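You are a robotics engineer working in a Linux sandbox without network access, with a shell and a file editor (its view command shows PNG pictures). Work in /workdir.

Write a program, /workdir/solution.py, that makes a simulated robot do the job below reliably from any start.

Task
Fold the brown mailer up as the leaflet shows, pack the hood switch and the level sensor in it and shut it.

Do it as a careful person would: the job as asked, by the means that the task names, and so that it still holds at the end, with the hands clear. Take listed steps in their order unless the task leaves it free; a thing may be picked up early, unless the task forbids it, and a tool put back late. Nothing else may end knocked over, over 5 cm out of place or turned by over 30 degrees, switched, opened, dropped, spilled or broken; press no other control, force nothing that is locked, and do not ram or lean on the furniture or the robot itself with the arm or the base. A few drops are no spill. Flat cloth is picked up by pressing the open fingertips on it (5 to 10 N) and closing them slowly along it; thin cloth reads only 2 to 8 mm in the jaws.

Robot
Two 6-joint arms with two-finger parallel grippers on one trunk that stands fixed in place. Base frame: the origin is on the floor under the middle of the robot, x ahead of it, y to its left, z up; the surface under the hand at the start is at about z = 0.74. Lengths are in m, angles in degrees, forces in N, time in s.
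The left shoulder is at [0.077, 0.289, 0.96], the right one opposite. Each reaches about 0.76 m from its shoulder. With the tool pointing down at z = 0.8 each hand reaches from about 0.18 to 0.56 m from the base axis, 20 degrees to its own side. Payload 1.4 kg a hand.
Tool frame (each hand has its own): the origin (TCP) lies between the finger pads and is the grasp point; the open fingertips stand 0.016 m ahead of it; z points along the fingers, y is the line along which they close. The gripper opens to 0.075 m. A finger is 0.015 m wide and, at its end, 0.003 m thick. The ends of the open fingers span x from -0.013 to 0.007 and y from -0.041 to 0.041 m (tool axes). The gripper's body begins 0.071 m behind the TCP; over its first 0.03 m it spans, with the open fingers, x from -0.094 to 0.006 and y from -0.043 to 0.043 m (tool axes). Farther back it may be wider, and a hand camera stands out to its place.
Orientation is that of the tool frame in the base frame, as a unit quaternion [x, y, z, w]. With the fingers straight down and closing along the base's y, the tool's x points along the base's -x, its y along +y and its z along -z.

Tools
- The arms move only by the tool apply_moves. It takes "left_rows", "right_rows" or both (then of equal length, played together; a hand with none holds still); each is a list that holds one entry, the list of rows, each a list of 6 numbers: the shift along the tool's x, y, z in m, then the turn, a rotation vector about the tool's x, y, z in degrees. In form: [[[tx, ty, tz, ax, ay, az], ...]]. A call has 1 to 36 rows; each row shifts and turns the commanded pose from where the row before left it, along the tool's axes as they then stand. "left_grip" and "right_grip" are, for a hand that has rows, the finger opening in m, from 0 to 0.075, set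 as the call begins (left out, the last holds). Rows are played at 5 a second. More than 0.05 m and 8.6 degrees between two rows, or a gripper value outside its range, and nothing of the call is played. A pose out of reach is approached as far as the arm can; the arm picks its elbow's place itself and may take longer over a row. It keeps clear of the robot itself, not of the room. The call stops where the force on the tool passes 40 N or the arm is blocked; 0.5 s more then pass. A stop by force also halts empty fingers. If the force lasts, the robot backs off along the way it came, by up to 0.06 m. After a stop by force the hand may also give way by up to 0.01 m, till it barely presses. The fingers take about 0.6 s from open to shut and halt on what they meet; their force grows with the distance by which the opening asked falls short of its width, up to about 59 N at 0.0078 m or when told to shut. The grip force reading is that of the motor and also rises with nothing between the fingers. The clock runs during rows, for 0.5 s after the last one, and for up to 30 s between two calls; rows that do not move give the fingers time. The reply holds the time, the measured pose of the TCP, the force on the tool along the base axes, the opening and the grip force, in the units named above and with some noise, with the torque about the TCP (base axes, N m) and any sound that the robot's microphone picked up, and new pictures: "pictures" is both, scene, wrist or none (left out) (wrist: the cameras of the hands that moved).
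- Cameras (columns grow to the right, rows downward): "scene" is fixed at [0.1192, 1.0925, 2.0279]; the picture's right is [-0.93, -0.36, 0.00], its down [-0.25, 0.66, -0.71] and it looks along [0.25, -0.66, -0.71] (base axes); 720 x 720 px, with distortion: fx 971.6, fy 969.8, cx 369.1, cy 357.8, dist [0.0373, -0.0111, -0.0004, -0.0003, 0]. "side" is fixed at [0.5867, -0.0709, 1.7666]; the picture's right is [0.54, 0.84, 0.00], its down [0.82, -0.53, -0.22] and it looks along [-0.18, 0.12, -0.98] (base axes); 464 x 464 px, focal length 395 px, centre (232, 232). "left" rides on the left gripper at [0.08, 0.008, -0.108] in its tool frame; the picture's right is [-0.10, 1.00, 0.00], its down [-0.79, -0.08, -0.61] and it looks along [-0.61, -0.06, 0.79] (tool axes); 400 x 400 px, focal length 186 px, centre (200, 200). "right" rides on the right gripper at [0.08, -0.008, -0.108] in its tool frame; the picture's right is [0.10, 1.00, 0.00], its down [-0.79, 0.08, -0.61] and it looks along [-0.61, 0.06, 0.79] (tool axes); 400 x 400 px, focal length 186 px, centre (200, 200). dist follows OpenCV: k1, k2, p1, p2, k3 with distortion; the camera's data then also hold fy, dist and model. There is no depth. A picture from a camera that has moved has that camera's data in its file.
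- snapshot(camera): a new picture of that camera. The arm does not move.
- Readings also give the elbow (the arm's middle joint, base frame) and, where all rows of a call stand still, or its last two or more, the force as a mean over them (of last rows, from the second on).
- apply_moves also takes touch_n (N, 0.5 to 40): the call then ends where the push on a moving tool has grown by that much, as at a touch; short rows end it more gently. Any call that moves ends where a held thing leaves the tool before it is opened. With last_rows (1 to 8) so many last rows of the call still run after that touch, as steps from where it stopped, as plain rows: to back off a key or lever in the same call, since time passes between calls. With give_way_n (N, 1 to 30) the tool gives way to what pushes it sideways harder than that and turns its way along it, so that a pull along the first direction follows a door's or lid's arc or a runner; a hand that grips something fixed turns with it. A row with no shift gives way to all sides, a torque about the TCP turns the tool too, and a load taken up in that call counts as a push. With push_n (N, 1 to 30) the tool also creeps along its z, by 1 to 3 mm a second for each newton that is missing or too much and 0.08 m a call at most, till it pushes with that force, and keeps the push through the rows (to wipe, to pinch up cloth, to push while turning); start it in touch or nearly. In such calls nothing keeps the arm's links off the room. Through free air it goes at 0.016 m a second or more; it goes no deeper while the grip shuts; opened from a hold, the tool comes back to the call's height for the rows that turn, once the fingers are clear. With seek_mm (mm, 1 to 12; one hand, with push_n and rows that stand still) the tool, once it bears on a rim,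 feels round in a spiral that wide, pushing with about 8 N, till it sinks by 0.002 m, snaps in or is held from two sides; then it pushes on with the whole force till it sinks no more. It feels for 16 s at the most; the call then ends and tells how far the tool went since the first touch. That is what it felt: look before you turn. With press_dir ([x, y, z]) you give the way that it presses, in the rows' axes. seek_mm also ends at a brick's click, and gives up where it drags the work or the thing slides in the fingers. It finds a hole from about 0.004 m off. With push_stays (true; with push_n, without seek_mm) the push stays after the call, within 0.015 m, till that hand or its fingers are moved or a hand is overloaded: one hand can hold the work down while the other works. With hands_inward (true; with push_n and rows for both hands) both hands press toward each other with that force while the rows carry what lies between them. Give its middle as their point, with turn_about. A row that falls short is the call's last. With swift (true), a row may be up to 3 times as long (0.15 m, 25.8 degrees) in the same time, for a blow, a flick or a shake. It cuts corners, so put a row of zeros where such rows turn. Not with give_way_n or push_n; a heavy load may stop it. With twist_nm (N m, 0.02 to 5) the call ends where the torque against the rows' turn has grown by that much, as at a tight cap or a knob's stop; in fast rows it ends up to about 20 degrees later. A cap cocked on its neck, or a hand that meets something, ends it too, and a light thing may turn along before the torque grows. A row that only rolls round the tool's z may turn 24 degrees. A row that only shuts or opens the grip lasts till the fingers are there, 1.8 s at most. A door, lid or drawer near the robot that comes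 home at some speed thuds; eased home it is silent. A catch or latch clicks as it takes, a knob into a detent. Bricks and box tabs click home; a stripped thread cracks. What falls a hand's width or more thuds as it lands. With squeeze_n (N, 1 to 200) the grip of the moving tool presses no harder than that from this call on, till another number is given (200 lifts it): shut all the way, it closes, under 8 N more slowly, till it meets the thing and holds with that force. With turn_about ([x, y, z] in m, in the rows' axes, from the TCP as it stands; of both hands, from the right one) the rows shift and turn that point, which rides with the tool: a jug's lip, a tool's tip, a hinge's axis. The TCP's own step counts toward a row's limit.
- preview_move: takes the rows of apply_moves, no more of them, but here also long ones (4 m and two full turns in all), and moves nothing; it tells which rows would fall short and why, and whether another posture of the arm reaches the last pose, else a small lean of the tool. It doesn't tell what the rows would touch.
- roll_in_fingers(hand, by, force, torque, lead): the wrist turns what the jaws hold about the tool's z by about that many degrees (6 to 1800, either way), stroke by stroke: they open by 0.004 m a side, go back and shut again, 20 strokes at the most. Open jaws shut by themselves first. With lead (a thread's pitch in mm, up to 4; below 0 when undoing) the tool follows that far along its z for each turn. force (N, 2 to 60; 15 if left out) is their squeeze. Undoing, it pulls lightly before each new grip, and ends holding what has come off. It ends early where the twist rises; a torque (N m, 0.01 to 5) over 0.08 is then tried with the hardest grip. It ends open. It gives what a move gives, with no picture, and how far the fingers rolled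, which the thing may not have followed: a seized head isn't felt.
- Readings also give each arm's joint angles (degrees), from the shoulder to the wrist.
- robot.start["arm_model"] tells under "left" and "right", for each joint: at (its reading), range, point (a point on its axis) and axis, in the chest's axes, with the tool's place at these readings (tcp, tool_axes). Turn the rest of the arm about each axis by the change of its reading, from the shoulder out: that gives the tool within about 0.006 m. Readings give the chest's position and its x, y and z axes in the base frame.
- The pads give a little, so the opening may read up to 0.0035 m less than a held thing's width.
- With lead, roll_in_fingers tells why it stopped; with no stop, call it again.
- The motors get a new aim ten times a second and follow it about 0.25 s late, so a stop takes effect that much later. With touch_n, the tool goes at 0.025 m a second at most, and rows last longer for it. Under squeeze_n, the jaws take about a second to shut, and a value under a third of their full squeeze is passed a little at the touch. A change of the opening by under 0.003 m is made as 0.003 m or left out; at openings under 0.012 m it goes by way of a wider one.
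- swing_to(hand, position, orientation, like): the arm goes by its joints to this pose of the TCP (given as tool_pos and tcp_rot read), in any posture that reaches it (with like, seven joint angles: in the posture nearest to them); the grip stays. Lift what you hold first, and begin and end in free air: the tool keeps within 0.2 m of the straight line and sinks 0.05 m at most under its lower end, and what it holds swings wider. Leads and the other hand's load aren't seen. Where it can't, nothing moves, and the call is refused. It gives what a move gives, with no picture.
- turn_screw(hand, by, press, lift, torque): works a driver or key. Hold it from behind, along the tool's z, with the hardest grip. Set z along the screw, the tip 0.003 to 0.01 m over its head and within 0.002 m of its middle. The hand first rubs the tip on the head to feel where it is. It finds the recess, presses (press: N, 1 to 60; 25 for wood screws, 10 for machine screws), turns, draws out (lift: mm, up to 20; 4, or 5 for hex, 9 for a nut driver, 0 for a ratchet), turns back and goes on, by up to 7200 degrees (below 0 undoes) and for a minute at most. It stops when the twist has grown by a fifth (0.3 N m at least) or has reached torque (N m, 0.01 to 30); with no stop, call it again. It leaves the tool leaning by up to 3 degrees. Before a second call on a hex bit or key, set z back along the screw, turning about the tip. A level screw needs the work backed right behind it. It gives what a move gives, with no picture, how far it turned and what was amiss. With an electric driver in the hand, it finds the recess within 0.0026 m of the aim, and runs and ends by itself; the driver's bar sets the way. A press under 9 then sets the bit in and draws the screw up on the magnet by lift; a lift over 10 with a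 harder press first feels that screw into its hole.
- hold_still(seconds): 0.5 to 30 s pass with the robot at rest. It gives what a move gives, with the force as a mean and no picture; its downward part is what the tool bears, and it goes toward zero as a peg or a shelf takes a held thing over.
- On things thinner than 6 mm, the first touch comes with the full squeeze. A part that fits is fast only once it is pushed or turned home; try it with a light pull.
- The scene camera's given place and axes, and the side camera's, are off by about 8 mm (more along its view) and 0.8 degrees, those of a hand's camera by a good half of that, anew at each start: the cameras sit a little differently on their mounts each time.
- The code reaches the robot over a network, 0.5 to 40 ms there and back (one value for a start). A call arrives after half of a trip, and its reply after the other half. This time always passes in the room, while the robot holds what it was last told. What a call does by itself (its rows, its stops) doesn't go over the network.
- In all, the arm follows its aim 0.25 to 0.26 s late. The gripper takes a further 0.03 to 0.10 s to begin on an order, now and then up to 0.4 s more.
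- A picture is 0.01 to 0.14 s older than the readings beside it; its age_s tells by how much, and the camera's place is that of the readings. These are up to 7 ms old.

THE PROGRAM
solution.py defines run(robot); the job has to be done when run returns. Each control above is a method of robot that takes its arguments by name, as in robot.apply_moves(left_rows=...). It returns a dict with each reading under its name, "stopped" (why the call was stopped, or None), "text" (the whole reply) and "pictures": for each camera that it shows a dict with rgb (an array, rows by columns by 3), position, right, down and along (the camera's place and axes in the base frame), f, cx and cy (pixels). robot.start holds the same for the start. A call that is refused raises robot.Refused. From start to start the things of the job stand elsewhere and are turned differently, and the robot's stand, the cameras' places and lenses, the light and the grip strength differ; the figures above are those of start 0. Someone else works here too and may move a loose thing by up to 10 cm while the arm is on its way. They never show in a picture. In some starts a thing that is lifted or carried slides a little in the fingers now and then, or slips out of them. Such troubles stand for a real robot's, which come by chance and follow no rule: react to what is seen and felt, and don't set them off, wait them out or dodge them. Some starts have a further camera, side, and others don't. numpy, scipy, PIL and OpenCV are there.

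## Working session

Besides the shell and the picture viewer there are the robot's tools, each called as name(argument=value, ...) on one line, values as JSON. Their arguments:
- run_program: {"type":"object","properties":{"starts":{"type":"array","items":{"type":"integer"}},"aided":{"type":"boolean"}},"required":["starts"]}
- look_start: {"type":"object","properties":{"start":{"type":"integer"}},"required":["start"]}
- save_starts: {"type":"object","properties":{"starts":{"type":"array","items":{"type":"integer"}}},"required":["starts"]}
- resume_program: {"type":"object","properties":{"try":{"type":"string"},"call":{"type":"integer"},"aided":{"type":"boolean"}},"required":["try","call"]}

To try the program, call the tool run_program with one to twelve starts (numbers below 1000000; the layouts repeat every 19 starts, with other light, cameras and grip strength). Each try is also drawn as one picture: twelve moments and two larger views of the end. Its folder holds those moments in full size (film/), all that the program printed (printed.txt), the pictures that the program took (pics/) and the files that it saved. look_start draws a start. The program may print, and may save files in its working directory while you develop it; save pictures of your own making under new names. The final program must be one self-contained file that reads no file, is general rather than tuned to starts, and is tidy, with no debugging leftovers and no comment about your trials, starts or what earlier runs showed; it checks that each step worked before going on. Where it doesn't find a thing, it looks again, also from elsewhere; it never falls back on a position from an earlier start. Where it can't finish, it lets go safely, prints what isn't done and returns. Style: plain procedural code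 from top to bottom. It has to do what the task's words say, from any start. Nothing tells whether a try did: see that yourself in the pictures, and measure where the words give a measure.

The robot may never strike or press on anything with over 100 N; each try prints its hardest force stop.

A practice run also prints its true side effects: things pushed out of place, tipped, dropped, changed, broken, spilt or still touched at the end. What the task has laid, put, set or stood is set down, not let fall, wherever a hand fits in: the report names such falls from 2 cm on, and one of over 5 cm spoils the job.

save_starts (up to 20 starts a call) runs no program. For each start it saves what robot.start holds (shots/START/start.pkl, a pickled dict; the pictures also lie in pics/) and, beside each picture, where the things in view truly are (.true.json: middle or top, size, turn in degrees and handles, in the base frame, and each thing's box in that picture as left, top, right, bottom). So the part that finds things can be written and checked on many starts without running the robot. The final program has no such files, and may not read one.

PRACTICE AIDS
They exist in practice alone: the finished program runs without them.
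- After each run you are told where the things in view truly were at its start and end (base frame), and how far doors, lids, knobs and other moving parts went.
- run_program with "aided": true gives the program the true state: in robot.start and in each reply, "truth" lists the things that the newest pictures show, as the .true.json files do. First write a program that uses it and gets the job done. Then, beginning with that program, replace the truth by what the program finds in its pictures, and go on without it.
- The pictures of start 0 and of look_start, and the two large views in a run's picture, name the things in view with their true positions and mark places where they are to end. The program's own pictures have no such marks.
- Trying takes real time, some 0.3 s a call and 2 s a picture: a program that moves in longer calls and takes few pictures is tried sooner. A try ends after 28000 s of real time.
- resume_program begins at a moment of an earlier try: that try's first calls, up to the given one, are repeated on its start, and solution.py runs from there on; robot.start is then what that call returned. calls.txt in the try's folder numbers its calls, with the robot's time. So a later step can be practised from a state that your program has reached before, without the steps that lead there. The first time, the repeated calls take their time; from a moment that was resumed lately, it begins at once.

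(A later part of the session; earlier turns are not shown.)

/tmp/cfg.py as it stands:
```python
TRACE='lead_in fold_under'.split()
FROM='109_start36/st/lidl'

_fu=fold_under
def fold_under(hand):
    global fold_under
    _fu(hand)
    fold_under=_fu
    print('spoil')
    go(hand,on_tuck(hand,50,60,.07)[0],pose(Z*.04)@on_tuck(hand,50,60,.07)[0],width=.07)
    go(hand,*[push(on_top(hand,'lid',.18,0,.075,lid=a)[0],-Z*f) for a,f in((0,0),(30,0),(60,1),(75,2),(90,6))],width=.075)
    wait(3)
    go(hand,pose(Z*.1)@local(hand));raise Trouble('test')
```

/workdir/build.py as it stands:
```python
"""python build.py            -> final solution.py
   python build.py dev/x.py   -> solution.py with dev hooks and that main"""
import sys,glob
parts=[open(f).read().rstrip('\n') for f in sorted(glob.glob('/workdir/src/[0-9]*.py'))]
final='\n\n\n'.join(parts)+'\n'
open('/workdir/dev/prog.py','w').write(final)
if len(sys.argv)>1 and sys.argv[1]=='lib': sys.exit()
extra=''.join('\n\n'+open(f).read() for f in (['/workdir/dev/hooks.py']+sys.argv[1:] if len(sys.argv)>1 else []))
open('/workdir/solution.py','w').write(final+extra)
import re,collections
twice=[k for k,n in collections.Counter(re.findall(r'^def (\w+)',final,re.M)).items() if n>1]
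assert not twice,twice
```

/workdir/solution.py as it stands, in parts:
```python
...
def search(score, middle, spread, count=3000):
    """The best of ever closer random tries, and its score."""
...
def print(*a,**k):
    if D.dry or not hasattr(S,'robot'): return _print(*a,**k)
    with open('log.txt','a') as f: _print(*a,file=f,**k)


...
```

```bash
cd /workdir && python - <<'E'
import re
for run in ['114_start36','112_start36']:
    s=open(f'runs/{run}/solution.py').read()
    for fn in ['stroke','on_lid','crease_lid','fold_under','shut_lid']:
        m=re.search(r'^def '+fn+r'\(.*?(?=^def |\Z)',s,re.S|re.M)
        if run.startswith('112') and fn in('stroke','on_lid'): continue
        print('#####',run); print(m.group(0) if m else None)
E
cat b.sh; cat dev/ed.py
```

```text
##### 114_start36
def stroke(hand, name, place, last, force):
    """Bends a panel with a fingertip that pushes harder where it falls behind and never strains toward the edge."""
    first, extra, nearer = S.angles[name], 0, 0
    for a in np.arange(last, first + 8, -12)[::-1]:
        (G, tip), R = place(a), panel_at(name, a)[:3, :3]
        way, outward, point = R[:, 2], R @ PANELS[name][1], tf(G, tip)
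        wrench = push(G, way * (force * min(1, (a - first) / 30) + extra), point)[1]
        go(hand, (pose(-outward * nearer) @ G, wrench), step=0.008)
        lag = point - tf(local(hand), tip)
        extra += 0.6 * way @ lag / (way @ compliance(hand, tip) @ way)
        nearer = 0.7 * abs(outward @ lag)



##### 114_start36
def on_lid(hand, a):
    return on_top(hand, 'lid', 0.18, 0, 0.075, lid=a)



##### 114_start36
def crease_lid(hand):
    """Bends the lid half way down."""
    G = on_lid(hand, S.angles['lid'] - 10)[0]
    travel(hand, pose(Y * SIDE[hand] * 0.1 + Z * 0.08) @ G, pose(Z * 0.06) @ G, width=0.075)
    go(hand, G, step=0.015)
    stroke(hand, 'lid', lambda a: on_lid(hand, a), 48, 2.2)
    G = on_lid(hand, 28)[0]
    go(hand, G, pose(Z * 0.06) @ G, step=0.02, rest=0)
    S.angles['lid'] = 22



##### 114_start36
def fold_under(hand, last):
    """The front fingertip presses the tuck flap in while it aims to bring the lid to that angle."""
    first = S.angles['lid']
    G = on_tuck(hand, first, 30, 0.07)[0]
    travel(hand, pose(Y * SIDE[hand] * 0.1 + Z * 0.04) @ G, pose(Z * 0.02) @ G, width=0.07)
    go(hand, G, on_tuck(hand, first, 55, 0.07)[0], rest=0)
    for lid, tuck, width in zip(np.linspace(first, last, 4)[1:], (70, 86, 100), (0.07, 0.06, 0.05)):
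        G, tip = on_tuck(hand, lid, tuck, width)
        go(hand, push(G, tuck_force(lid, tuck), tf(G, tip)), step=0.006, width=width)



##### 114_start36
def shut_lid(hand):
    if S.angles['lid'] > 80:
        return
    for holder in HANDS:
        release(holder)
    look(*HANDS)
    hold_edge(OTHER[hand])
    if S.angles['lid'] < 15:
        crease_lid(hand)
    look(hand, changed=['lid'])
    # A lid that has been down before is slack, and runs ahead of the fingers.
    angle, force = (34, 0.5) if S.angles['lid'] > 33 else (42, 1.6)
    fold_under(hand, angle)
    lead_in(hand, angle + 2, force)
    press_home(hand)
    release(OTHER[hand])
    S.angles.update(lid=90, tuck=90)
    wait(4)
    look(*HANDS, changed=['lid'])
    expect('lid', 80)


# ---------------------------------------------------------------- the job


##### 112_start36
def crease_lid(hand):
    """Bends the lid half way down."""
    G = on_lid(hand, S.angles['lid'] - 10)[0]
    travel(hand, pose(Y * SIDE[hand] * 0.1 + Z * 0.08) @ G, pose(Z * 0.06) @ G, width=0.075)
    go(hand, G, step=0.015)
    stroke(hand, 'lid', lambda a: on_lid(hand, a), 48, 2.2)
    G = on_lid(hand, 28)[0]
    go(hand, G, pose(Z * 0.06) @ G, step=0.02, rest=0)
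    S.angles['lid'] = 22



##### 112_start36
def fold_under(hand, slack):
    """The front finger folds the tuck flap in: by its face or, as a slack lid would yield to that, by its edge."""
    lid, tuck = S.angles['lid'], S.angles['tuck']
    if slack:
        G = pose(-X * 0.016) @ on_tuck(hand, lid, tuck, 0.075, 0.059)[0]
        stations = ((lid, tuck, 0.075, 0.059), (lid - 2, 76, 0.075, 0.059), (46, 88, 0.075, 0.059),
                    (44, 100, 0.075, 0.058), (44, 104, 0.062, 0.05), (44, 104, 0.052, 0.042))
    else:
        G = on_tuck(hand, lid, 30, 0.07)[0]
        stations = ((lid, 55, 0.07), (lid + 7, 70, 0.07), (lid / 2 + 26, 85, 0.06), (42, 98, 0.05))
    travel(hand, pose(Y * SIDE[hand] * 0.1 + Z * 0.06) @ G, pose(Z * 0.04) @ G, width=stations[0][2])
    go(hand, G, rest=0)
    for station in stations:
        G, tip = on_tuck(hand, *station)
        go(hand, push(G, tuck_force(*station[:2]), tf(G, tip)), step=0.006, width=station[2])



##### 112_start36
def shut_lid(hand):
    if S.angles['lid'] > 80:
        return
    for holder in HANDS:
        release(holder)
    look(*HANDS)
    hold_edge(OTHER[hand])
    if S.angles['lid'] < 15:
        crease_lid(hand)
    look(hand, changed=['lid'])
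    slack = S.angles['lid'] > 36
    fold_under(hand, slack)
    lead_in(hand, 0.5 if slack else 1.6)
    press_home(hand)
    release(OTHER[hand])
    S.angles.update(lid=90, tuck=90)
    wait(4)
    look(*HANDS, changed=['lid'])
    expect('lid', 80)


# ---------------------------------------------------------------- the job


#!/bin/bash
# b.sh [run/stage] [trace names] [last stage] [python]
cd /workdir
{ echo "TRACE='$2'.split()"; [ -n "$1" ] && echo "FROM='${1%/*}/st/${1##*/}'"; [ -n "$3" ] && echo "LAST='$3'"; echo "$4"; } > /tmp/cfg.py
python build.py dev/m1.py /tmp/cfg.py && python -c "
import pickle,sys,solution
if '$1': print('resume call',pickle.load(open('runs/${1%/*}/st/${1##*/}.pkl','rb'))[1])"
import glob
def sub(a,b,n=1):
    hits=[f for f in glob.glob('/workdir/src/*.py')+['/workdir/dev/m1.py'] if a in open(f).read()]
    assert len(hits)==1 or (n==0 and hits),(a,hits)
    for f in hits:
        s=open(f).read();assert n==0 or s.count(a)==n,(a,s.count(a));open(f,'w').write(s.replace(a,b))
def redef(text):
    """Replaces whole top-level functions by name."""
    import re
    for part in re.split(r'\n\n\n(?=def )',text.strip('\n')):
        name=re.match(r'def (\w+)',part).group(1);hits=[f for f in glob.glob('/workdir/src/*.py') if '\ndef %s('%name in open(f).read()]
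        if hits:
            f=hits[0];s=open(f).read();a=s.index('\ndef %s('%name)+1;b=s.find('\n\n\n',a);s=s[:a]+part+(s[b:] if b>0 else '\n');at=a+len(part)
        else: s=s[:at]+'\n\n\n'+part+s[at:];at+=3+len(part)
        open(f,'w').write(s)
def drop(*names):
    for name in names:
        f=[f for f in glob.glob('/workdir/src/*.py') if '\ndef %s('%name in open(f).read()][0];s=open(f).read();a=s.index('\ndef %s('%name)+1;b=s.find('\n\n\n',a)
        open(f,'w').write(s[:a]+s[b+3:] if b>0 else s[:a].rstrip('\n')+'\n')
```

```bash
cd /workdir && cat src/00_maths.py src/10_arm.py src/20_model.py
```

```text
"""Folds the brown mailer, packs the hood switch and the level sensor in it and shuts it.

Lengths are in m and angles in degrees; only joint angles and rotation vectors are in radians.
The mailer's frame lies on the table under the middle of its base, x toward the lid, y to its left.
"""
from types import SimpleNamespace

import cv2
import numpy as np
from scipy.linalg import block_diag
from scipy.spatial.transform import Rotation

X, Y, Z = np.eye(3)
HANDS = ('left', 'right')
SIDE = {'left': 1, 'right': -1}
OTHER = {'left': 'right', 'right': 'left'}
TABLE = 0.74
DOWN = np.diag([-1.0, 1.0, -1.0])
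TIP = np.array([0.003, 0, 0.016])
PALM = np.array([0.006, 0, -0.08])

S = SimpleNamespace()


class Trouble(Exception):
    """A step has gone wrong."""


# ---------------------------------------------------------------- poses

def pose(p=(0, 0, 0), R=np.eye(3)):
    T = np.zeros(np.shape(R)[:-2] + (4, 4))
    T[..., :3, :3], T[..., :3, 3], T[..., 3, 3] = R, p, 1
    return T


def inv(T):
    return pose(-T[:3, :3].T @ T[:3, 3], T[:3, :3].T)


def tf(T, points):
    return np.asarray(points) @ T[:3, :3].T + T[:3, 3]


def unit(v):
    return v / (np.linalg.norm(v, axis=-1, keepdims=True) + 1e-12)


def cs(a):
    return np.array([np.cos(np.radians(a)), np.sin(np.radians(a))])


def turn(axis, a):
    """Rotation about a unit axis; an array of angles gives an array of rotations."""
    K = np.cross(np.eye(3), axis)
    c, s = cs(a)[..., None, None]
    return np.eye(3) + s * K + (1 - c) * K @ K


def from_vector(w):
    return Rotation.from_rotvec(w).as_matrix()


def about(p, axis, a):
    R = turn(axis, a)
    return pose(p - R @ p, R)


def gap(A, B):
    """Shift and rotation vector that lead from B to A."""
    return np.r_[A[:3, 3] - B[:3, 3], Rotation.from_matrix(A[:3, :3] @ B[:3, :3].T).as_rotvec()]


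def moved(T, e):
    return pose(T[:3, 3] + e[:3], from_vector(e[3:]) @ T[:3, :3])


def between(A, B, step=0.048, angle=8.4, least=1):
    """Poses from A (left out) to B, no farther apart than the step and the angle."""
    e = gap(B, A)
    n = int(np.ceil(max(np.linalg.norm(e[:3]) / step, np.degrees(np.linalg.norm(e[3:])) / angle, least, 1)))
    return [moved(A, e * k / n) for k in range(1, n + 1)]


def on_table(x, y, yaw):
    return pose(np.stack([x, y, TABLE + 0 * x], -1), turn(Z, yaw))


def spot_of(T):
    return np.r_[T[:2, 3], np.degrees(np.arctan2(T[1, 0], T[0, 0]))]


def lean(*parts):
    """Direction of a tool that leans from upright toward each (direction, angle)."""
    return unit(-Z - sum(d * np.tan(np.radians(a)) for d, a in parts))


def facing(z, y, camera):
    """Tool axes: fingers along z, closing along y, the hand's camera toward that side."""
    y = unit(y) * np.sign(np.cross(y, z) @ camera)
    return np.c_[np.cross(y, unit(z)), y, unit(z)]


def tool_at(p, R, tip=TIP):
    return pose(p - R @ tip, R)


def finger(R, toward, width, x=0.004):
    """Tip of the finger that lies toward that direction, in the tool's axes."""
    return np.array([x, np.sign(R[:, 1] @ toward) * width / 2, TIP[2]])
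# ---------------------------------------------------------------- arms

# The left arm with its joints at STRAIGHT; the right arm is its mirror image.
STRAIGHT = np.radians([0, 0, 90, 0, 90, 0])
LINKS = np.array([[0.06, 0.3, 0.96], [0.02, 0, 0], [0, 0, 0.264], [0.245, 0, 0.06], [0.074, 0, 0], [0, 0, 0]])
AXES = (-Z, Y, Y, Y, Z, -X)
WRIST = np.array([-0.044, 0, -0.1663])
LIMITS = np.radians([[-148, -88, 28, -88, 2, -118], [173, 118, 175, 88, 178, 118]])
STIFFNESS = np.array([80, 80, 80, 10, 10, 10.0])
BACKLASH = np.radians([0.19, 0.09, 0.02, 0.07, 0.13, 0.09])
USUAL_ERRORS = np.array([0.3, 0.12, 0.15, 2.5, 1.2, 2.3, 1.2, 3, 0.8, 0.2, 0.2, 0.05, 0.6, 0.6, 0.6, 0.5, 0.5, 0.5])
PARK = {hand: pose([0.3, SIDE[hand] * 0.36, 0.97], DOWN) for hand in HANDS}


def mirrored(hand, T):
    m = np.array([1, SIDE[hand], 1, 1])
    return T * m * m[:, None]


def links(hand, q):
    """Frames of the six joints and of the tool."""
    frames = [np.eye(4)]
    for i in range(6):
        frames.append(frames[-1] @ pose(LINKS[i], turn(AXES[i], np.degrees(q[..., i] - STRAIGHT[i]))))
    frames.append(frames[-1] @ pose(R=turn(Y, 90)) @ pose(-WRIST))
    return [mirrored(hand, T) for T in frames[1:]]


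def fk(hand, q):
    return links(hand, q)[-1]


def jacobian(hand, q):
    frames = links(hand, q)
    axes = np.array([T[:3, :3] @ (a * [SIDE[hand], 1, SIDE[hand]]) for T, a in zip(frames, AXES)])
    arms = np.array([frames[-1][:3, 3] - T[:3, 3] for T in frames[:-1]])
    return np.c_[np.cross(axes, arms), axes].T


def ik(hand, T):
    """Joint angles for one pose or many; out of reach, the elbow is given as overstretched."""
    T = mirrored(hand, T)
    w = T[..., :3, 3] + T[..., :3, :3] @ WRIST - LINKS[0]
    bearing = np.arctan2(w[..., 1], w[..., 0])
    R = turn(Z, -np.degrees(bearing)) @ T[..., :3, :3]
    pitch = np.arctan2(-R[..., 2, 2], R[..., 0, 2])
    under = -np.sin(pitch)[..., None] * R[..., 0, :] - np.cos(pitch)[..., None] * R[..., 2, :]
    out = np.hypot(w[..., 0], w[..., 1]) - LINKS[1, 0] - LINKS[4, 0] * np.cos(pitch)
    up = w[..., 2] + LINKS[4, 0] * np.sin(pitch)
    far, upper, lower = np.hypot(out, up), LINKS[2, 2], np.linalg.norm(LINKS[3])
    rise = np.arccos(np.clip((upper ** 2 + far ** 2 - lower ** 2) / (2 * upper * far), -1, 1))
    fall = np.arccos(np.clip((lower ** 2 + far ** 2 - upper ** 2) / (2 * lower * far), -1, 1))
    shoulder = np.arctan2(out, up) - rise
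    elbow = np.arctan2(LINKS[3, 2], LINKS[3, 0]) + rise + fall - 10 * np.maximum(far - upper - lower, 0)
    return np.stack([-bearing, shoulder, elbow, pitch - shoulder - elbow + np.pi / 2,
                     np.arccos(np.clip(-R[..., 1, 2], -1, 1)), np.arctan2(under[..., 1], under[..., 0])], -1)


def spare(q):
    """Degrees that are left to the nearest joint stop; those of a stretching elbow are soon used up."""
    return np.degrees(np.minimum((q - LIMITS[0]) * [1, 1, 0.45, 1, 1, 1], LIMITS[1] - q).min(-1))


def trunk_room(points):
    """How far points keep from the shelf on the robot's trunk and from its shoulders."""
    x, y, z = np.moveaxis(points, -1, 0)
    return np.minimum(np.maximum(x - 0.165, z - 0.86), np.hypot(x - LINKS[0, 0], abs(y) - LINKS[0, 1]) - 0.08)


def burdens(q):
    """A measure of the torque that the arm's own weight puts on each joint."""
    frames = links('left', q)
    elbow, wrist, palm = frames[2][:3, 3], frames[3][:3, 3], tf(frames[-1], [-0.04, 0, -0.1])

    def lever(j, p):
        return np.cross(p - frames[j][:3, 3], frames[j][:3, :3] @ AXES[j])[2]

    return np.array([0, 0.9 * lever(1, elbow) + 0.8 * lever(1, wrist) + 1.2 * lever(1, palm),
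                     0.8 * lever(2, wrist) + 1.2 * lever(2, palm), 4 * lever(3, palm), 4 * lever(4, palm), 0])


def friction(q):
    """How far each joint trails its aim: the half width and the middle of its dead band."""
    burden = burdens(q)
    width = abs(burden) * [0, 1.25, 1, 1, 1, 0] + [0.44, 0.5, 0.6, 1.15, 1.03, 0.95]
    return np.radians(width), np.radians([0, -0.1 - 0.15 * burden[1], -0.18, 0, 0, 0])


def sag(q):
    return np.radians(burdens(q) * [0, 0.54, 0, 1.5, 1.4, 0])


def true_pose(hand, q):
    """Where the tool really is when its motors read q."""
    return S.stand[hand] @ fk(hand, q + S.offset[hand] + sag(q))


def reading_for(hand, T):
    """The motor angles, sag aside, that put the tool at one pose or many."""
    return ik(hand, inv(S.stand[hand]) @ T) - S.offset[hand]


def adjust(hand, errors):
    """Sets an arm's calibration from its errors, counted in their usual sizes.

    The readings make up for an offset of the wrist's pitch by a fixed shift.
    """
    offset, shift, tilt, seat, aim = np.split(errors * USUAL_ERRORS, [6, 9, 12, 15])
    side = np.array([1, SIDE[hand], 1])
    shift = (shift + offset[3] * np.array([4.2, -0.4, -0.65]) + [-1, 1.8, -0.4]) * side / 1000
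    tilt = from_vector(np.radians(tilt + [-0.13 * SIDE[hand], -1, 0]))
    S.errors[hand] = errors
    S.offset[hand] = np.radians(offset + [0, 0.5, -0.1, 0, 0, 0])
    S.stand[hand] = tool_at(LINKS[0] * side + shift, tilt, LINKS[0] * side)
    S.mount[hand] = tool_at(TIP + seat / 1000, from_vector(np.radians(aim))) @ S.seat[hand]


def read_pose(reply, hand):
    return pose(reply[hand + '_tool_pos'], Rotation.from_quat(reply[hand + '_tcp_rot']).as_matrix())


def camera_pose(picture):
    axes = np.c_[picture['right'], picture['down'], picture['along']]
    return pose(picture['position'], Rotation.from_matrix(axes).as_matrix())


def take(reply):
    S.reply = reply
    S.clicks += 'click' in str(reply.get('heard'))
    for hand in HANDS:
        S.read[hand] = ik(hand, read_pose(reply, hand))
        S.lag[hand] = ik(hand, S.command[hand]) - S.read[hand]
        width, middle = friction(S.read[hand])
        S.slack[hand] = -BACKLASH * np.clip((S.lag[hand] - middle) / width, -1, 1)


def begin(robot):
    S.robot, S.clicks, S.holds = robot, 0, dict.fromkeys(HANDS)
    S.read, S.lag, S.slack, S.errors, S.offset, S.stand, S.mount = ({} for _ in range(7))
    S.command = {hand: read_pose(robot.start, hand) for hand in HANDS}
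    S.load = {hand: np.zeros(6) for hand in HANDS}
    S.seat = {hand: inv(S.command[hand]) @ camera_pose(robot.start['pictures'][hand]) for hand in HANDS}
    for hand in HANDS:
        adjust(hand, 0 * USUAL_ERRORS)
    take(robot.start)


def joints(hand):
    return S.read[hand] + S.slack[hand]


def tool(hand):
    return true_pose(hand, joints(hand))


def opening(hand):
    return S.reply[hand + '_gripper_width']


def row(A, B):
    e = gap(inv(A) @ B, np.eye(4))
    return np.r_[e[:3], np.degrees(e[3:])].tolist()


def play(plan, **options):
    """Commands these poses, one a row. A stop drops the commands of both hands, so they are given anew."""
    stops = 0
    while any(plan.values()):
        n = max(map(len, plan.values()))
        whole = {hand: plan.get(hand) or [S.command[hand]] for hand in HANDS}
        whole = {hand: way + way[-1:] * (n - len(way)) for hand, way in whole.items()}
        rows = {hand + '_rows': [list(map(row, [S.command[hand]] + whole[hand], whole[hand][:36]))] for hand in plan}
        try:
            reply, options = S.robot.apply_moves(**rows, **options), {}
        except S.robot.Refused as refusal:
            raise Trouble(str(refusal))
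        stopped, short = reply['stopped'], 'out of reach' in reply['text']
        for hand in HANDS if stopped else plan:
            S.command[hand] = read_pose(reply, hand) if stopped or short else whole[hand][:36][-1]
        take(reply)
        stops += bool(stopped)
        if short or stops > 5 or (stopped and 'left the tool' not in stopped):
            S.load = {hand: np.zeros(6) for hand in HANDS}
            raise Trouble(stopped or 'a pose was out of reach')
        if stopped:
            done = min(int(stopped.split('row ')[1].split()[0]), n) - 1 if 'row ' in stopped else 0
            plan = {hand: between(S.command[hand], way[done]) + way[done + 1:] for hand, way in whole.items()}
        else:
            plan = {hand: whole[hand][36:] for hand in plan}


def aims(hand, way, step, angle):
    """Commands that take the soft arm along the way, a list of poses or of (pose, wrench)."""
    q, bore = joints(hand), S.load[hand]
    width, middle = friction(q)
    heading = np.clip((S.lag[hand] - middle - jacobian(hand, q).T @ bore / STIFFNESS) / width, -1, 1)
    here, commands = tool(hand), [S.command[hand]]
    for place in way:
        there, wrench = place if isinstance(place, tuple) else (place, np.zeros(6))
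        poses = between(here, there, step, angle, np.linalg.norm(wrench - bore) / 3)
        for i, T in enumerate(poses):
            wanted = reading_for(hand, T)
            change = wanted - sag(wanted) - q
            q = q + change
            if spare(q) < -12 or abs(change).max() > 1:
                raise Trouble('the %s hand cannot reach a pose' % hand)
            heading += np.clip(abs(change) / 0.002, 0, 1) * (np.sign(change) - heading)
            width, middle = friction(q)
            strain = jacobian(hand, q).T @ (bore + (wrench - bore) * (i + 1) / len(poses)) / STIFFNESS
            aim = fk(hand, np.clip(q + middle + (width + BACKLASH) * heading + strain, *LIMITS))
            aim[0, 3] += max(0, 0.003 - trunk_room(tf(aim, HAND)).min())
            commands += between(commands[-1], aim)
        here, bore = there, wrench
    S.load[hand] = bore
    return commands[1:]


def move(ways, step=0.04, angle=8, rest=0, width=None, squeeze=None):
    """Moves the hands along their ways; rest is the number of still rows at the end."""
    plan = {hand: aims(hand, way, step, angle) for hand, way in ways.items()}
    options = {} if width is None else {hand + '_grip': width for hand in plan}
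    if squeeze:
        options['squeeze_n'] = squeeze
    play({hand: commands + commands[-1:] * rest for hand, commands in plan.items()}, **options)


def park(hand):
    if np.linalg.norm(gap(tool(hand), PARK[hand])[:3]) > 0.03:
        move({hand: [PARK[hand]]})


def restate(hand):
    """Rows are steps from the commanded pose, which is unknown once one has fallen short; this sets it anew."""
    T = S.command[hand]
    try:
        take(S.robot.swing_to(hand=hand, position=T[:3, 3].tolist(), like=list(S.reply[hand + '_joint angles']),
                              orientation=Rotation.from_matrix(T[:3, :3]).as_quat().tolist()))
    except S.robot.Refused as refusal:
        raise Trouble(str(refusal))


def grip(hand, width=0, rows=2, squeeze=200):
    play({hand: [S.command[hand]] * rows}, squeeze_n=squeeze, **{hand + '_grip': width})


def let_go(hand, width, rows=2):
    """Takes the load off the arm and opens the fingers where they stand."""
    T = fk(hand, S.read[hand] + friction(joints(hand))[1])
    S.load[hand] = np.zeros(6)
    play({hand: between(S.command[hand], T) + [T] * rows}, squeeze_n=200, **{hand + '_grip': min(width, 0.075)})


def wait(seconds):
    take(S.robot.hold_still(seconds=seconds))
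# ---------------------------------------------------------------- the mailer and the hands as shapes

CARD = 0.0028
MID = CARD / 2


def both_sides(half):
    return half + [(u, -v) for u, v in half[::-1] if v]


# name: parent, direction away from the hinge, the hinge's place along it, outline in mm on the flat blank.
# The base has a hinge too: the mailer tips about its rear edge.
PANELS = {
    'base': (None, -X, -0.05, both_sides([(-49, 88), (49, 88)])),
    'front': ('base', -X, 0.049, both_sides([(-93, 0), (-95, 6), (-99, 10), (-104.2, 11.3), (-104.2, 85), (-49, 85)])),
    'back': ('base', X, 0.049, both_sides([(49, 85), (104.2, 85)])),
    'lid': ('back', X, 0.1042, both_sides([(104.2, 77), (198, 77)])),
    'tuck': ('lid', X, 0.198, both_sides([(198, 73), (228, 72.7), (238, 69.7), (245, 62.5), (247.7, 52)])),
}
EAR = [(52.3, 85), (52.3, 127), (56, 130.3), (86.5, 130.3), (101, 105), (102.3, 85)]
for _side, _sign in SIDE.items():
    for _name, _parent, _hinge, _outline in (
            ('front ear', 'front', 0.085, [(-u, v) for u, v in EAR[::-1]]),
            ('back ear', 'back', 0.085, EAR),
            ('wing', 'lid', 0.077,
             [(107, 77), (110.5, 90), (118, 101.5), (130, 113), (147, 123.5), (176, 123.5), (191.5, 77)]),
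            ('outer', 'base', 0.0882, [(-50.3, 88.2), (-50.3, 143.2), (50.3, 143.2), (50.3, 88.2)]),
            ('top', _side + ' outer', 0.1432, [(-46.2, 143.2), (-46.2, 150.2), (46.2, 150.2), (46.2, 143.2)]),
            ('inner', _side + ' top', 0.1502,
             [(-46, 150.2), (-43.5, 204), (-9, 204), (-8, 207), (8, 207), (9, 204), (43.5, 204), (46, 150.2)])):
        PANELS[_side + ' ' + _name] = (_parent, _sign * Y, _hinge, [(u, _sign * v) for u, v in _outline[::_sign]])
NAMES = list(PANELS)
OUTLINES = {name: np.array([(u, v, 0) for u, v in panel[3]]) / 1000 + Z * MID for name, panel in PANELS.items()}
HINGES = {name: (away * place + Z * MID, np.cross(away, Z)) for name, (_, away, place, _) in PANELS.items()}


def panel(name, angles):
    """Where the panel of the flat blank has gone, in the mailer's frame."""
    if name is None:
        return np.eye(4)
    return panel(PANELS[name][0], angles) @ about(*HINGES[name], angles.get(name, 0))


def panel_at(name, a):
    return panel(name, {**S.angles, name: a})


def block(xs, ys, zs):
    return np.array([(x, y, z) for x in xs for y in ys for z in zs])


def hand_blocks(width):
    """Corners of the convex parts of a hand, in the tool's axes: fingers, body, wrist, camera and its stalk."""
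    fingers = [np.vstack([block((back, 0.007), (s * width / 2, s * (width / 2 + thick)), (z,))
                          for z, back, thick in part])
               for s in (-1, 1) for part in (((0.016, -0.003, 0.003), (-0.026, -0.042, 0.012)),
                                             ((-0.026, -0.042, 0.012), (-0.05, -0.09, 0.028), (-0.071, -0.09, 0.028)))]
    return fingers + [block((-0.094, 0.006), (-0.048, 0.048), (-0.06, -0.09)),
                      block((-0.08, -0.008), (-0.036, 0.036), (-0.09, -0.205)),
                      block((0.065, 0.1), (-0.022, 0.022), (-0.095, -0.128)),
                      block((-0.01, 0.07), (-0.012, 0.012), (-0.11, -0.135))]


HAND = np.vstack(hand_blocks(0.03))
```

```bash
cd /workdir && cat src/50_work.py src/52_look.py src/53_hold.py; python - <<'E'
import re
for run in ['112_start36']:
    s=open(f'runs/{run}/solution.py').read()
    for fn in ['on_top','on_tuck','tuck_force','lead_in','press_home','sweep']:
        m=re.search(r'^def '+fn+r'\(.*?(?=^def |\Z)',s,re.S|re.M)
        print('#####',run); print(m.group(0) if m else None)
E
```

```text
# ---------------------------------------------------------------- moves in the mailer's frame

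def grasp(p, z, y, camera, x=0.0):
    return tool_at(np.array(p), facing(z, y, camera), np.array([x, 0, TIP[2]]))


def poke(hand, p, bearing, forward, outward):
    """Shut fingers at p that lean toward the front wall and the hand's own side, the camera on that bearing."""
    z, camera = lean((-X, forward), (Y * SIDE[hand], outward)), np.r_[cs(bearing * SIDE[hand]), 0]
    return grasp(p, z, np.cross(z, camera), camera, TIP[0])


def push(G, force, point=None, torque=0):
    """The pose with a torque and a force that acts at that point, or else at the fingertips."""
    lever = (tf(G, TIP) if point is None else point) - G[:3, 3]
    return G, np.r_[force, np.cross(lever, force) + torque]


def in_room(place):
    G, wrench = place if isinstance(place, tuple) else (place, np.zeros(6))
    return S.M @ G, (wrench.reshape(2, 3) @ S.M[:3, :3].T).ravel()


def travel(hand, *way, width=None):
    """Through free air."""
    move({hand: map(in_room, way)}, width=width, squeeze=None if width is None else 200)


def go(hand, *way, step=0.012, angle=6, rest=1, width=None, squeeze=None):
    """At the work."""
    move({hand: map(in_room, way)}, step, angle, rest, width, squeeze)


def local(hand):
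    return inv(S.M) @ tool(hand)


def drawn_back(G, distance):
    return G @ pose(-Z * distance)


def compliance(hand, tip):
    """How far this point of the tool gives way to each N."""
    J = jacobian(hand, joints(hand))
    J = S.M[:3, :3].T @ (J[:3] + np.cross(J[3:].T, tool(hand)[:3, :3] @ tip).T)
    return J / STIFFNESS @ J.T


def press(hand, G, width, force, point, high):
    travel(hand, pose(Z * (high + 0.04)) @ G, pose(Z * high) @ G, width=width)
    go(hand, pose(Z * 0.003) @ G)
    go(hand, *[push(pose(-Z * 0.001) @ G, -f * Z, point) for f in (2, force)], step=0.002)


def pinch(hand, what, rows=2):
    grip(hand, 0, rows)
    if opening(hand) > 0.005:
        grip(hand)
    if not 0.0012 < opening(hand) < 0.007:
        raise Trouble('the %s hand did not get hold of the %s' % (hand, what))
# ---------------------------------------------------------------- looking

def watch_pose(hand, from_front=False):
    """Beside the mailer or at its front; where that is hard to reach, squarer to the robot and nearer to it."""
    G = (poke(hand, [-0.04, SIDE[hand] * 0.115, 0.21], 150, 20, 14) if from_front
         else poke(hand, [-0.02, SIDE[hand] * 0.17, 0.16], 100, 5, 35))
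    to_middle = gap(on_table(0.38, 0.0, 0), S.M)
    options = [moved(S.M, to_middle * share) @ G for share in (0, 0.25, 0.5, 0.75, 1)]
    return inv(S.M) @ max(options, key=lambda T: min(ease(hand, T), 6))


def views_of(free, twice):
    """Pictures of both hands, the free ones from beside the mailer and, if asked, from its front too."""
    views = []
    for from_front in (True, False)[not twice:]:
        if free:
            move({hand: [S.M @ watch_pose(hand, from_front)] for hand in free}, rest=2, width=0.075, squeeze=200)
        views += [snap(hand) for hand in (free if from_front else HANDS)]
    return views


def look(*free, changed=(), twice=False):
    """Measures the mailer's place and its hinges, above all those that were just changed."""
    expected = S.M, S.angles
    if measure_mailer(views_of(free, twice), changed) < 0.55:
        S.M, S.angles = expected
        if measure_mailer(views_of(free, True), changed) < 0.45:
            S.M, S.angles = expected
            raise Trouble('the mailer does not look as it should')


def expect(name, least):
    if S.angles[name] < least:
        raise Trouble('the hinge "%s" stands at only %.0f degrees' % (name, S.angles[name]))


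def measure_mailer(views, changed):
    """Fits the mailer where it should be and, if that fits poorly, wherever else it shows."""
    expected, fits = (S.M, S.angles), []
    for spread in (None, (0.03, 0.03, 12), (0.15, 0.15, 40)):
        S.M, S.angles = expected
        views = [develop(view) for view in views]
        if spread:
            S.M = find_mailer(views, spread)
        fit(views, dict.fromkeys(changed, 10), (16, 11, 8, 5))
        for name in changed:
            S.angles = {**S.angles, name: scan(views, name)}
        share = fit(views, {}, (8, 5, 3, 3))
        fits.append((agreement(views, S.angles), share, S.M, S.angles))
        if share > 0.72:
            break
    _, share, S.M, S.angles = max(fits, key=lambda found: found[0])
    return share


def aimed(hand, x, y, z, inward, forward):
    return pose([x, SIDE[hand] * y, z], turn(Z, -SIDE[hand] * inward) @ turn(Y, -forward) @ DOWN)


def tour(stations):
    """Pictures of both hands from each pair of poses."""
    views = []
    for poses in stations:
        move({hand: [T] for hand, T in zip(HANDS, poses)}, rest=2, width=0.075, squeeze=200)
        views += [snap(hand) for hand in HANDS]
    return views


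def survey():
    """Finds the blank, the table, the leaflet and the parts, and learns how the arms and their cameras are off."""
    S.brown, S.angles, S.fixed, views = {}, dict.fromkeys(NAMES, 0.0), {'base'}, []
    for stations in (((0.26, 0.2, 0.98, 0, 0), (0.32, 0.16, 1.04, 0, 25), (0.31, 0.36, 1.0, -20, 18)),
                     ((0.33, 0.3, 1.0, 40, 10), (0.4, 0.2, 1.02, 20, 25))):
        views = learn_brown(views + tour([[aimed(hand, *station) for hand in HANDS] for station in stations]))
        for hand in HANDS:
            adjust(hand, 0 * USUAL_ERRORS)
            seat_camera(hand, [develop(view) for view in views if view.camera == hand])
        S.M = on_table(0.36, 0.0, 0)
        S.M = find_mailer([develop(view) for view in views[:4] + views[6:]], (0.2, 0.3, 70))
        share = calibrate(views, (45, 35, 25, 18, 12, 8, 5, 3))
        S.table = find_table([develop(view) for view in views])
        S.leaflet, plain = find_leaflet(views)
        if share > 0.7 and plain > 1.5:
            S.part = {name: max([spot_part(name, view) for view in views], key=lambda find: find[0])[1] for name in PARTS}
            return
    raise Trouble('the mailer and its leaflet were not found')


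def calibrate_close():
    """Calibrates again in postures like those of the work."""
    stations = []
    for u, v, z, *angles in ((0.02, 0.16, 0.11, 110, 0, 10), (0, 0.17, 0.14, 90, 0, 38), (-0.04, 0.14, 0.1, 135, 28, 38),
                             (-0.06, 0.13, 0.13, 180, 28, 5), (-0.02, 0.12, 0.11, 210, 10, 35)):
        options = [[S.M @ poke(hand, [u + ahead, SIDE[hand] * v, z], *angles) for hand in HANDS]
                   for ahead in (0, 0.04, 0.08)]
        stations += [poses for poses in options if min(map(ease, HANDS, poses)) > 15][:1]
    if calibrate(tour(stations), (20, 12, 8, 5, 3, 3)) < 0.7:
        raise Trouble('the flat mailer does not show clearly')
# ---------------------------------------------------------------- holding the mailer

def over_lid(hand, outward):
    """Tool axes on the flat blank that point from the tuck flap to the base and close across the card."""
    return facing(-X - Y * SIDE[hand] * np.tan(np.radians(outward)), Z, Y * SIDE[hand])


def lid_grasp(hand, a, outward=64):
    G = tool_at(np.array([0.124, SIDE[hand] * 0.066, MID]), over_lid(hand, outward), TIP * Z)
    return panel('back', {'back': a}) @ G


def beside_lid(hand, a):
    return pose([0, SIDE[hand] * 0.07, 0.015]) @ lid_grasp(hand, a, 54)


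def side_grasp(hand):
    return grasp([-0.025, SIDE[hand] * 0.0847, 0.043], lean((-X, 48)), Y, -X, TIP[0])


def edge_grasp(hand):
    """Nearly shut jaws astride the side wall's outer edge, the inner fingertip on its top and clear of the wing."""
    z = lean((Y * SIDE[hand], 40))
    return grasp([0, SIDE[hand] * 0.0855, 0.055], z, np.cross(z, X), -X, TIP[0])


def holding(hand):
    return [(hand, lid_grasp(hand, 88)), (hand, beside_lid(hand, 88))]


def holding_side(hand):
    return [(hand, side_grasp(hand)), (hand, pose([-0.02, 0, 0.04]) @ side_grasp(hand))]


def holding_edge(hand):
    return [(hand, drawn_back(edge_grasp(hand), distance)) for distance in (0, 0.06)]


def lid_borne(hand, force, a):
    """The hand on the lid sets the back wall to that angle and bears the mailer down."""
    return push(lid_grasp(hand, a), -force * (Z + X / 9), np.array([0.049, SIDE[hand] * 0.035, 0.067]))


def side_borne(hand, force):
    return push(side_grasp(hand), -force * Z, np.array([-0.015, SIDE[hand] * 0.055, 0]))


def hold_lid(hand):
    travel(hand, beside_lid(hand, S.angles['back']), width=0.06)
    S.holds[hand] = 'lid'
    go(hand, lid_grasp(hand, S.angles['back']), step=0.015)
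    pinch(hand, 'lid', 3)
    S.angles[hand + ' wing'] = -3


def hold_side(hand):
    G = side_grasp(hand)
    travel(hand, pose([0, SIDE[hand] * 0.05, 0.06]) @ G, pose(Z * 0.04) @ G, width=0.034)
    S.holds[hand] = 'side'
    go(hand, G)
    grip(hand, 0, 3, 30)
    if not 0.006 < opening(hand) < 0.014:
        raise Trouble('the %s hand did not get hold of the side wall' % hand)


def hold_edge(hand):
    G = edge_grasp(hand)
    travel(hand, drawn_back(G, 0.07), drawn_back(G, 0.04), width=0.009)
    S.holds[hand] = 'edge'
    go(hand, drawn_back(G, 0.008))
    go(hand, G, *[push(G, -force * (Z + Y * SIDE[hand] / 10)) for force in (3, 18)], step=0.004)
    if abs(tf(local(hand), TIP) - tf(G, TIP))[2] > 0.006:
        raise Trouble('the %s hand has missed the top of the side wall' % hand)


def release(hand):
    """Lets go of the mailer and draws the hand clear of it."""
    held, S.holds[hand] = S.holds[hand], None
    if held is None:
        return
    go(hand, local(hand), rest=0)
    if held == 'edge':
        go(hand, drawn_back(local(hand), 0.06), step=0.02, rest=0)
    elif held == 'lid':
        let_go(hand, 0.05)
        go(hand, beside_lid(hand, S.angles['back']), step=0.025, rest=0)
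    else:
        let_go(hand, 0.026)
        go(hand, *[pose([-0.008, SIDE[hand] * v, z]) @ local(hand) for v, z in ((0, 0.038), (0.12, 0.06))],
           step=0.025, rest=0)
##### 112_start36
def on_top(hand, name, u, forward, width, **angles):
    """The rear fingertip on the lid or the front one on the tuck flap, the tool leaning so far forward; and that tip."""
    R = turn(Y, -forward) @ facing(lean((Y * SIDE[hand], 38)), X, Y * SIDE[hand])
    tip = finger(R, X if name == 'lid' else -X, width, 0.006)
    return tool_at(tf(panel(name, {**S.angles, **angles}), [u, -SIDE[hand] * 0.012, 0]), R, tip), tip



##### 112_start36
def on_tuck(hand, lid, tuck, width, radius=0.036):
    """Past the flap's edge the finger reaches straight down. From 49 degrees on, the tool turns with the lid."""
    G, tip = on_top(hand, 'tuck', 0.198 + min(radius, 0.05), max(0, lid - 49), width, lid=lid, tuck=tuck)
    return pose(-Z * max(0, radius - 0.05)) @ G, tip



##### 112_start36
def tuck_force(lid, tuck):
    return turn(Y, -lid - tuck) @ -X * 0.04 * (tuck - 55)



##### 112_start36
def lead_in(hand, force):
    """The jaws hold the lid and the tuck flap as a wedge, and turn that till the flap is behind the front wall."""
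    offset = np.zeros(3)
    for lid in (45, 49, 52, 55, 59, 63, 66, 66, 66):
        tuck = min(111, 62 + lid)
        G, tip = on_tuck(hand, lid, tuck, 0.044)
        front = push(G, tuck_force(lid, tuck), tf(G, tip))[1]
        rear = push(G, panel_at('lid', lid)[:3, 2] * force * min(1, (lid - 45) / 6), tf(G, tip * [1, -1, 1]))[1]
        go(hand, (pose(offset) @ G, front + rear), step=0.005, rest=2, width=0.044)
        reached = tf(local(hand), tip)
        if reached[2] < 0.063:
            return
        offset += 0.6 * (tf(G, tip) - reached) * (X + Z)
    raise Trouble('a flap has caught on a wall')



##### 112_start36
def press_home(hand):
    """The front finger lets the tuck flap go, and the rear one presses the lid shut."""
    for a, forward, width, force in ((71, 8, 0.048, 4), (78, 0, 0.06, 5), (90, -8, 0.06, 6), (90, -8, 0.06, 14)):
        G, tip = on_top(hand, 'lid', 0.157, forward, width, lid=a)
        go(hand, push(G, panel_at('lid', a)[:3, 2] * force, tf(G, tip)), step=0.005, rest=2, width=width)
    wait(5)
    go(hand, G, pose(Z * 0.01) @ G, pose(Z * 0.06) @ G)



##### 112_start36
def sweep(hand, name, radius, last, force):
    """Folds the flap past a right angle with the front fingertip."""
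    first, width = S.angles[name], 0.056
    travel(hand, *[on_flap(hand, name, first - a, 0.068, width)[0] for a in (0, 18)], width=width)
    go(hand, *[on_flap(hand, name, first - a, radius, width)[0] for a in (22, 3)], step=0.008)
    stroke(hand, name, lambda a: on_flap(hand, name, a, radius, width), last, force)
```

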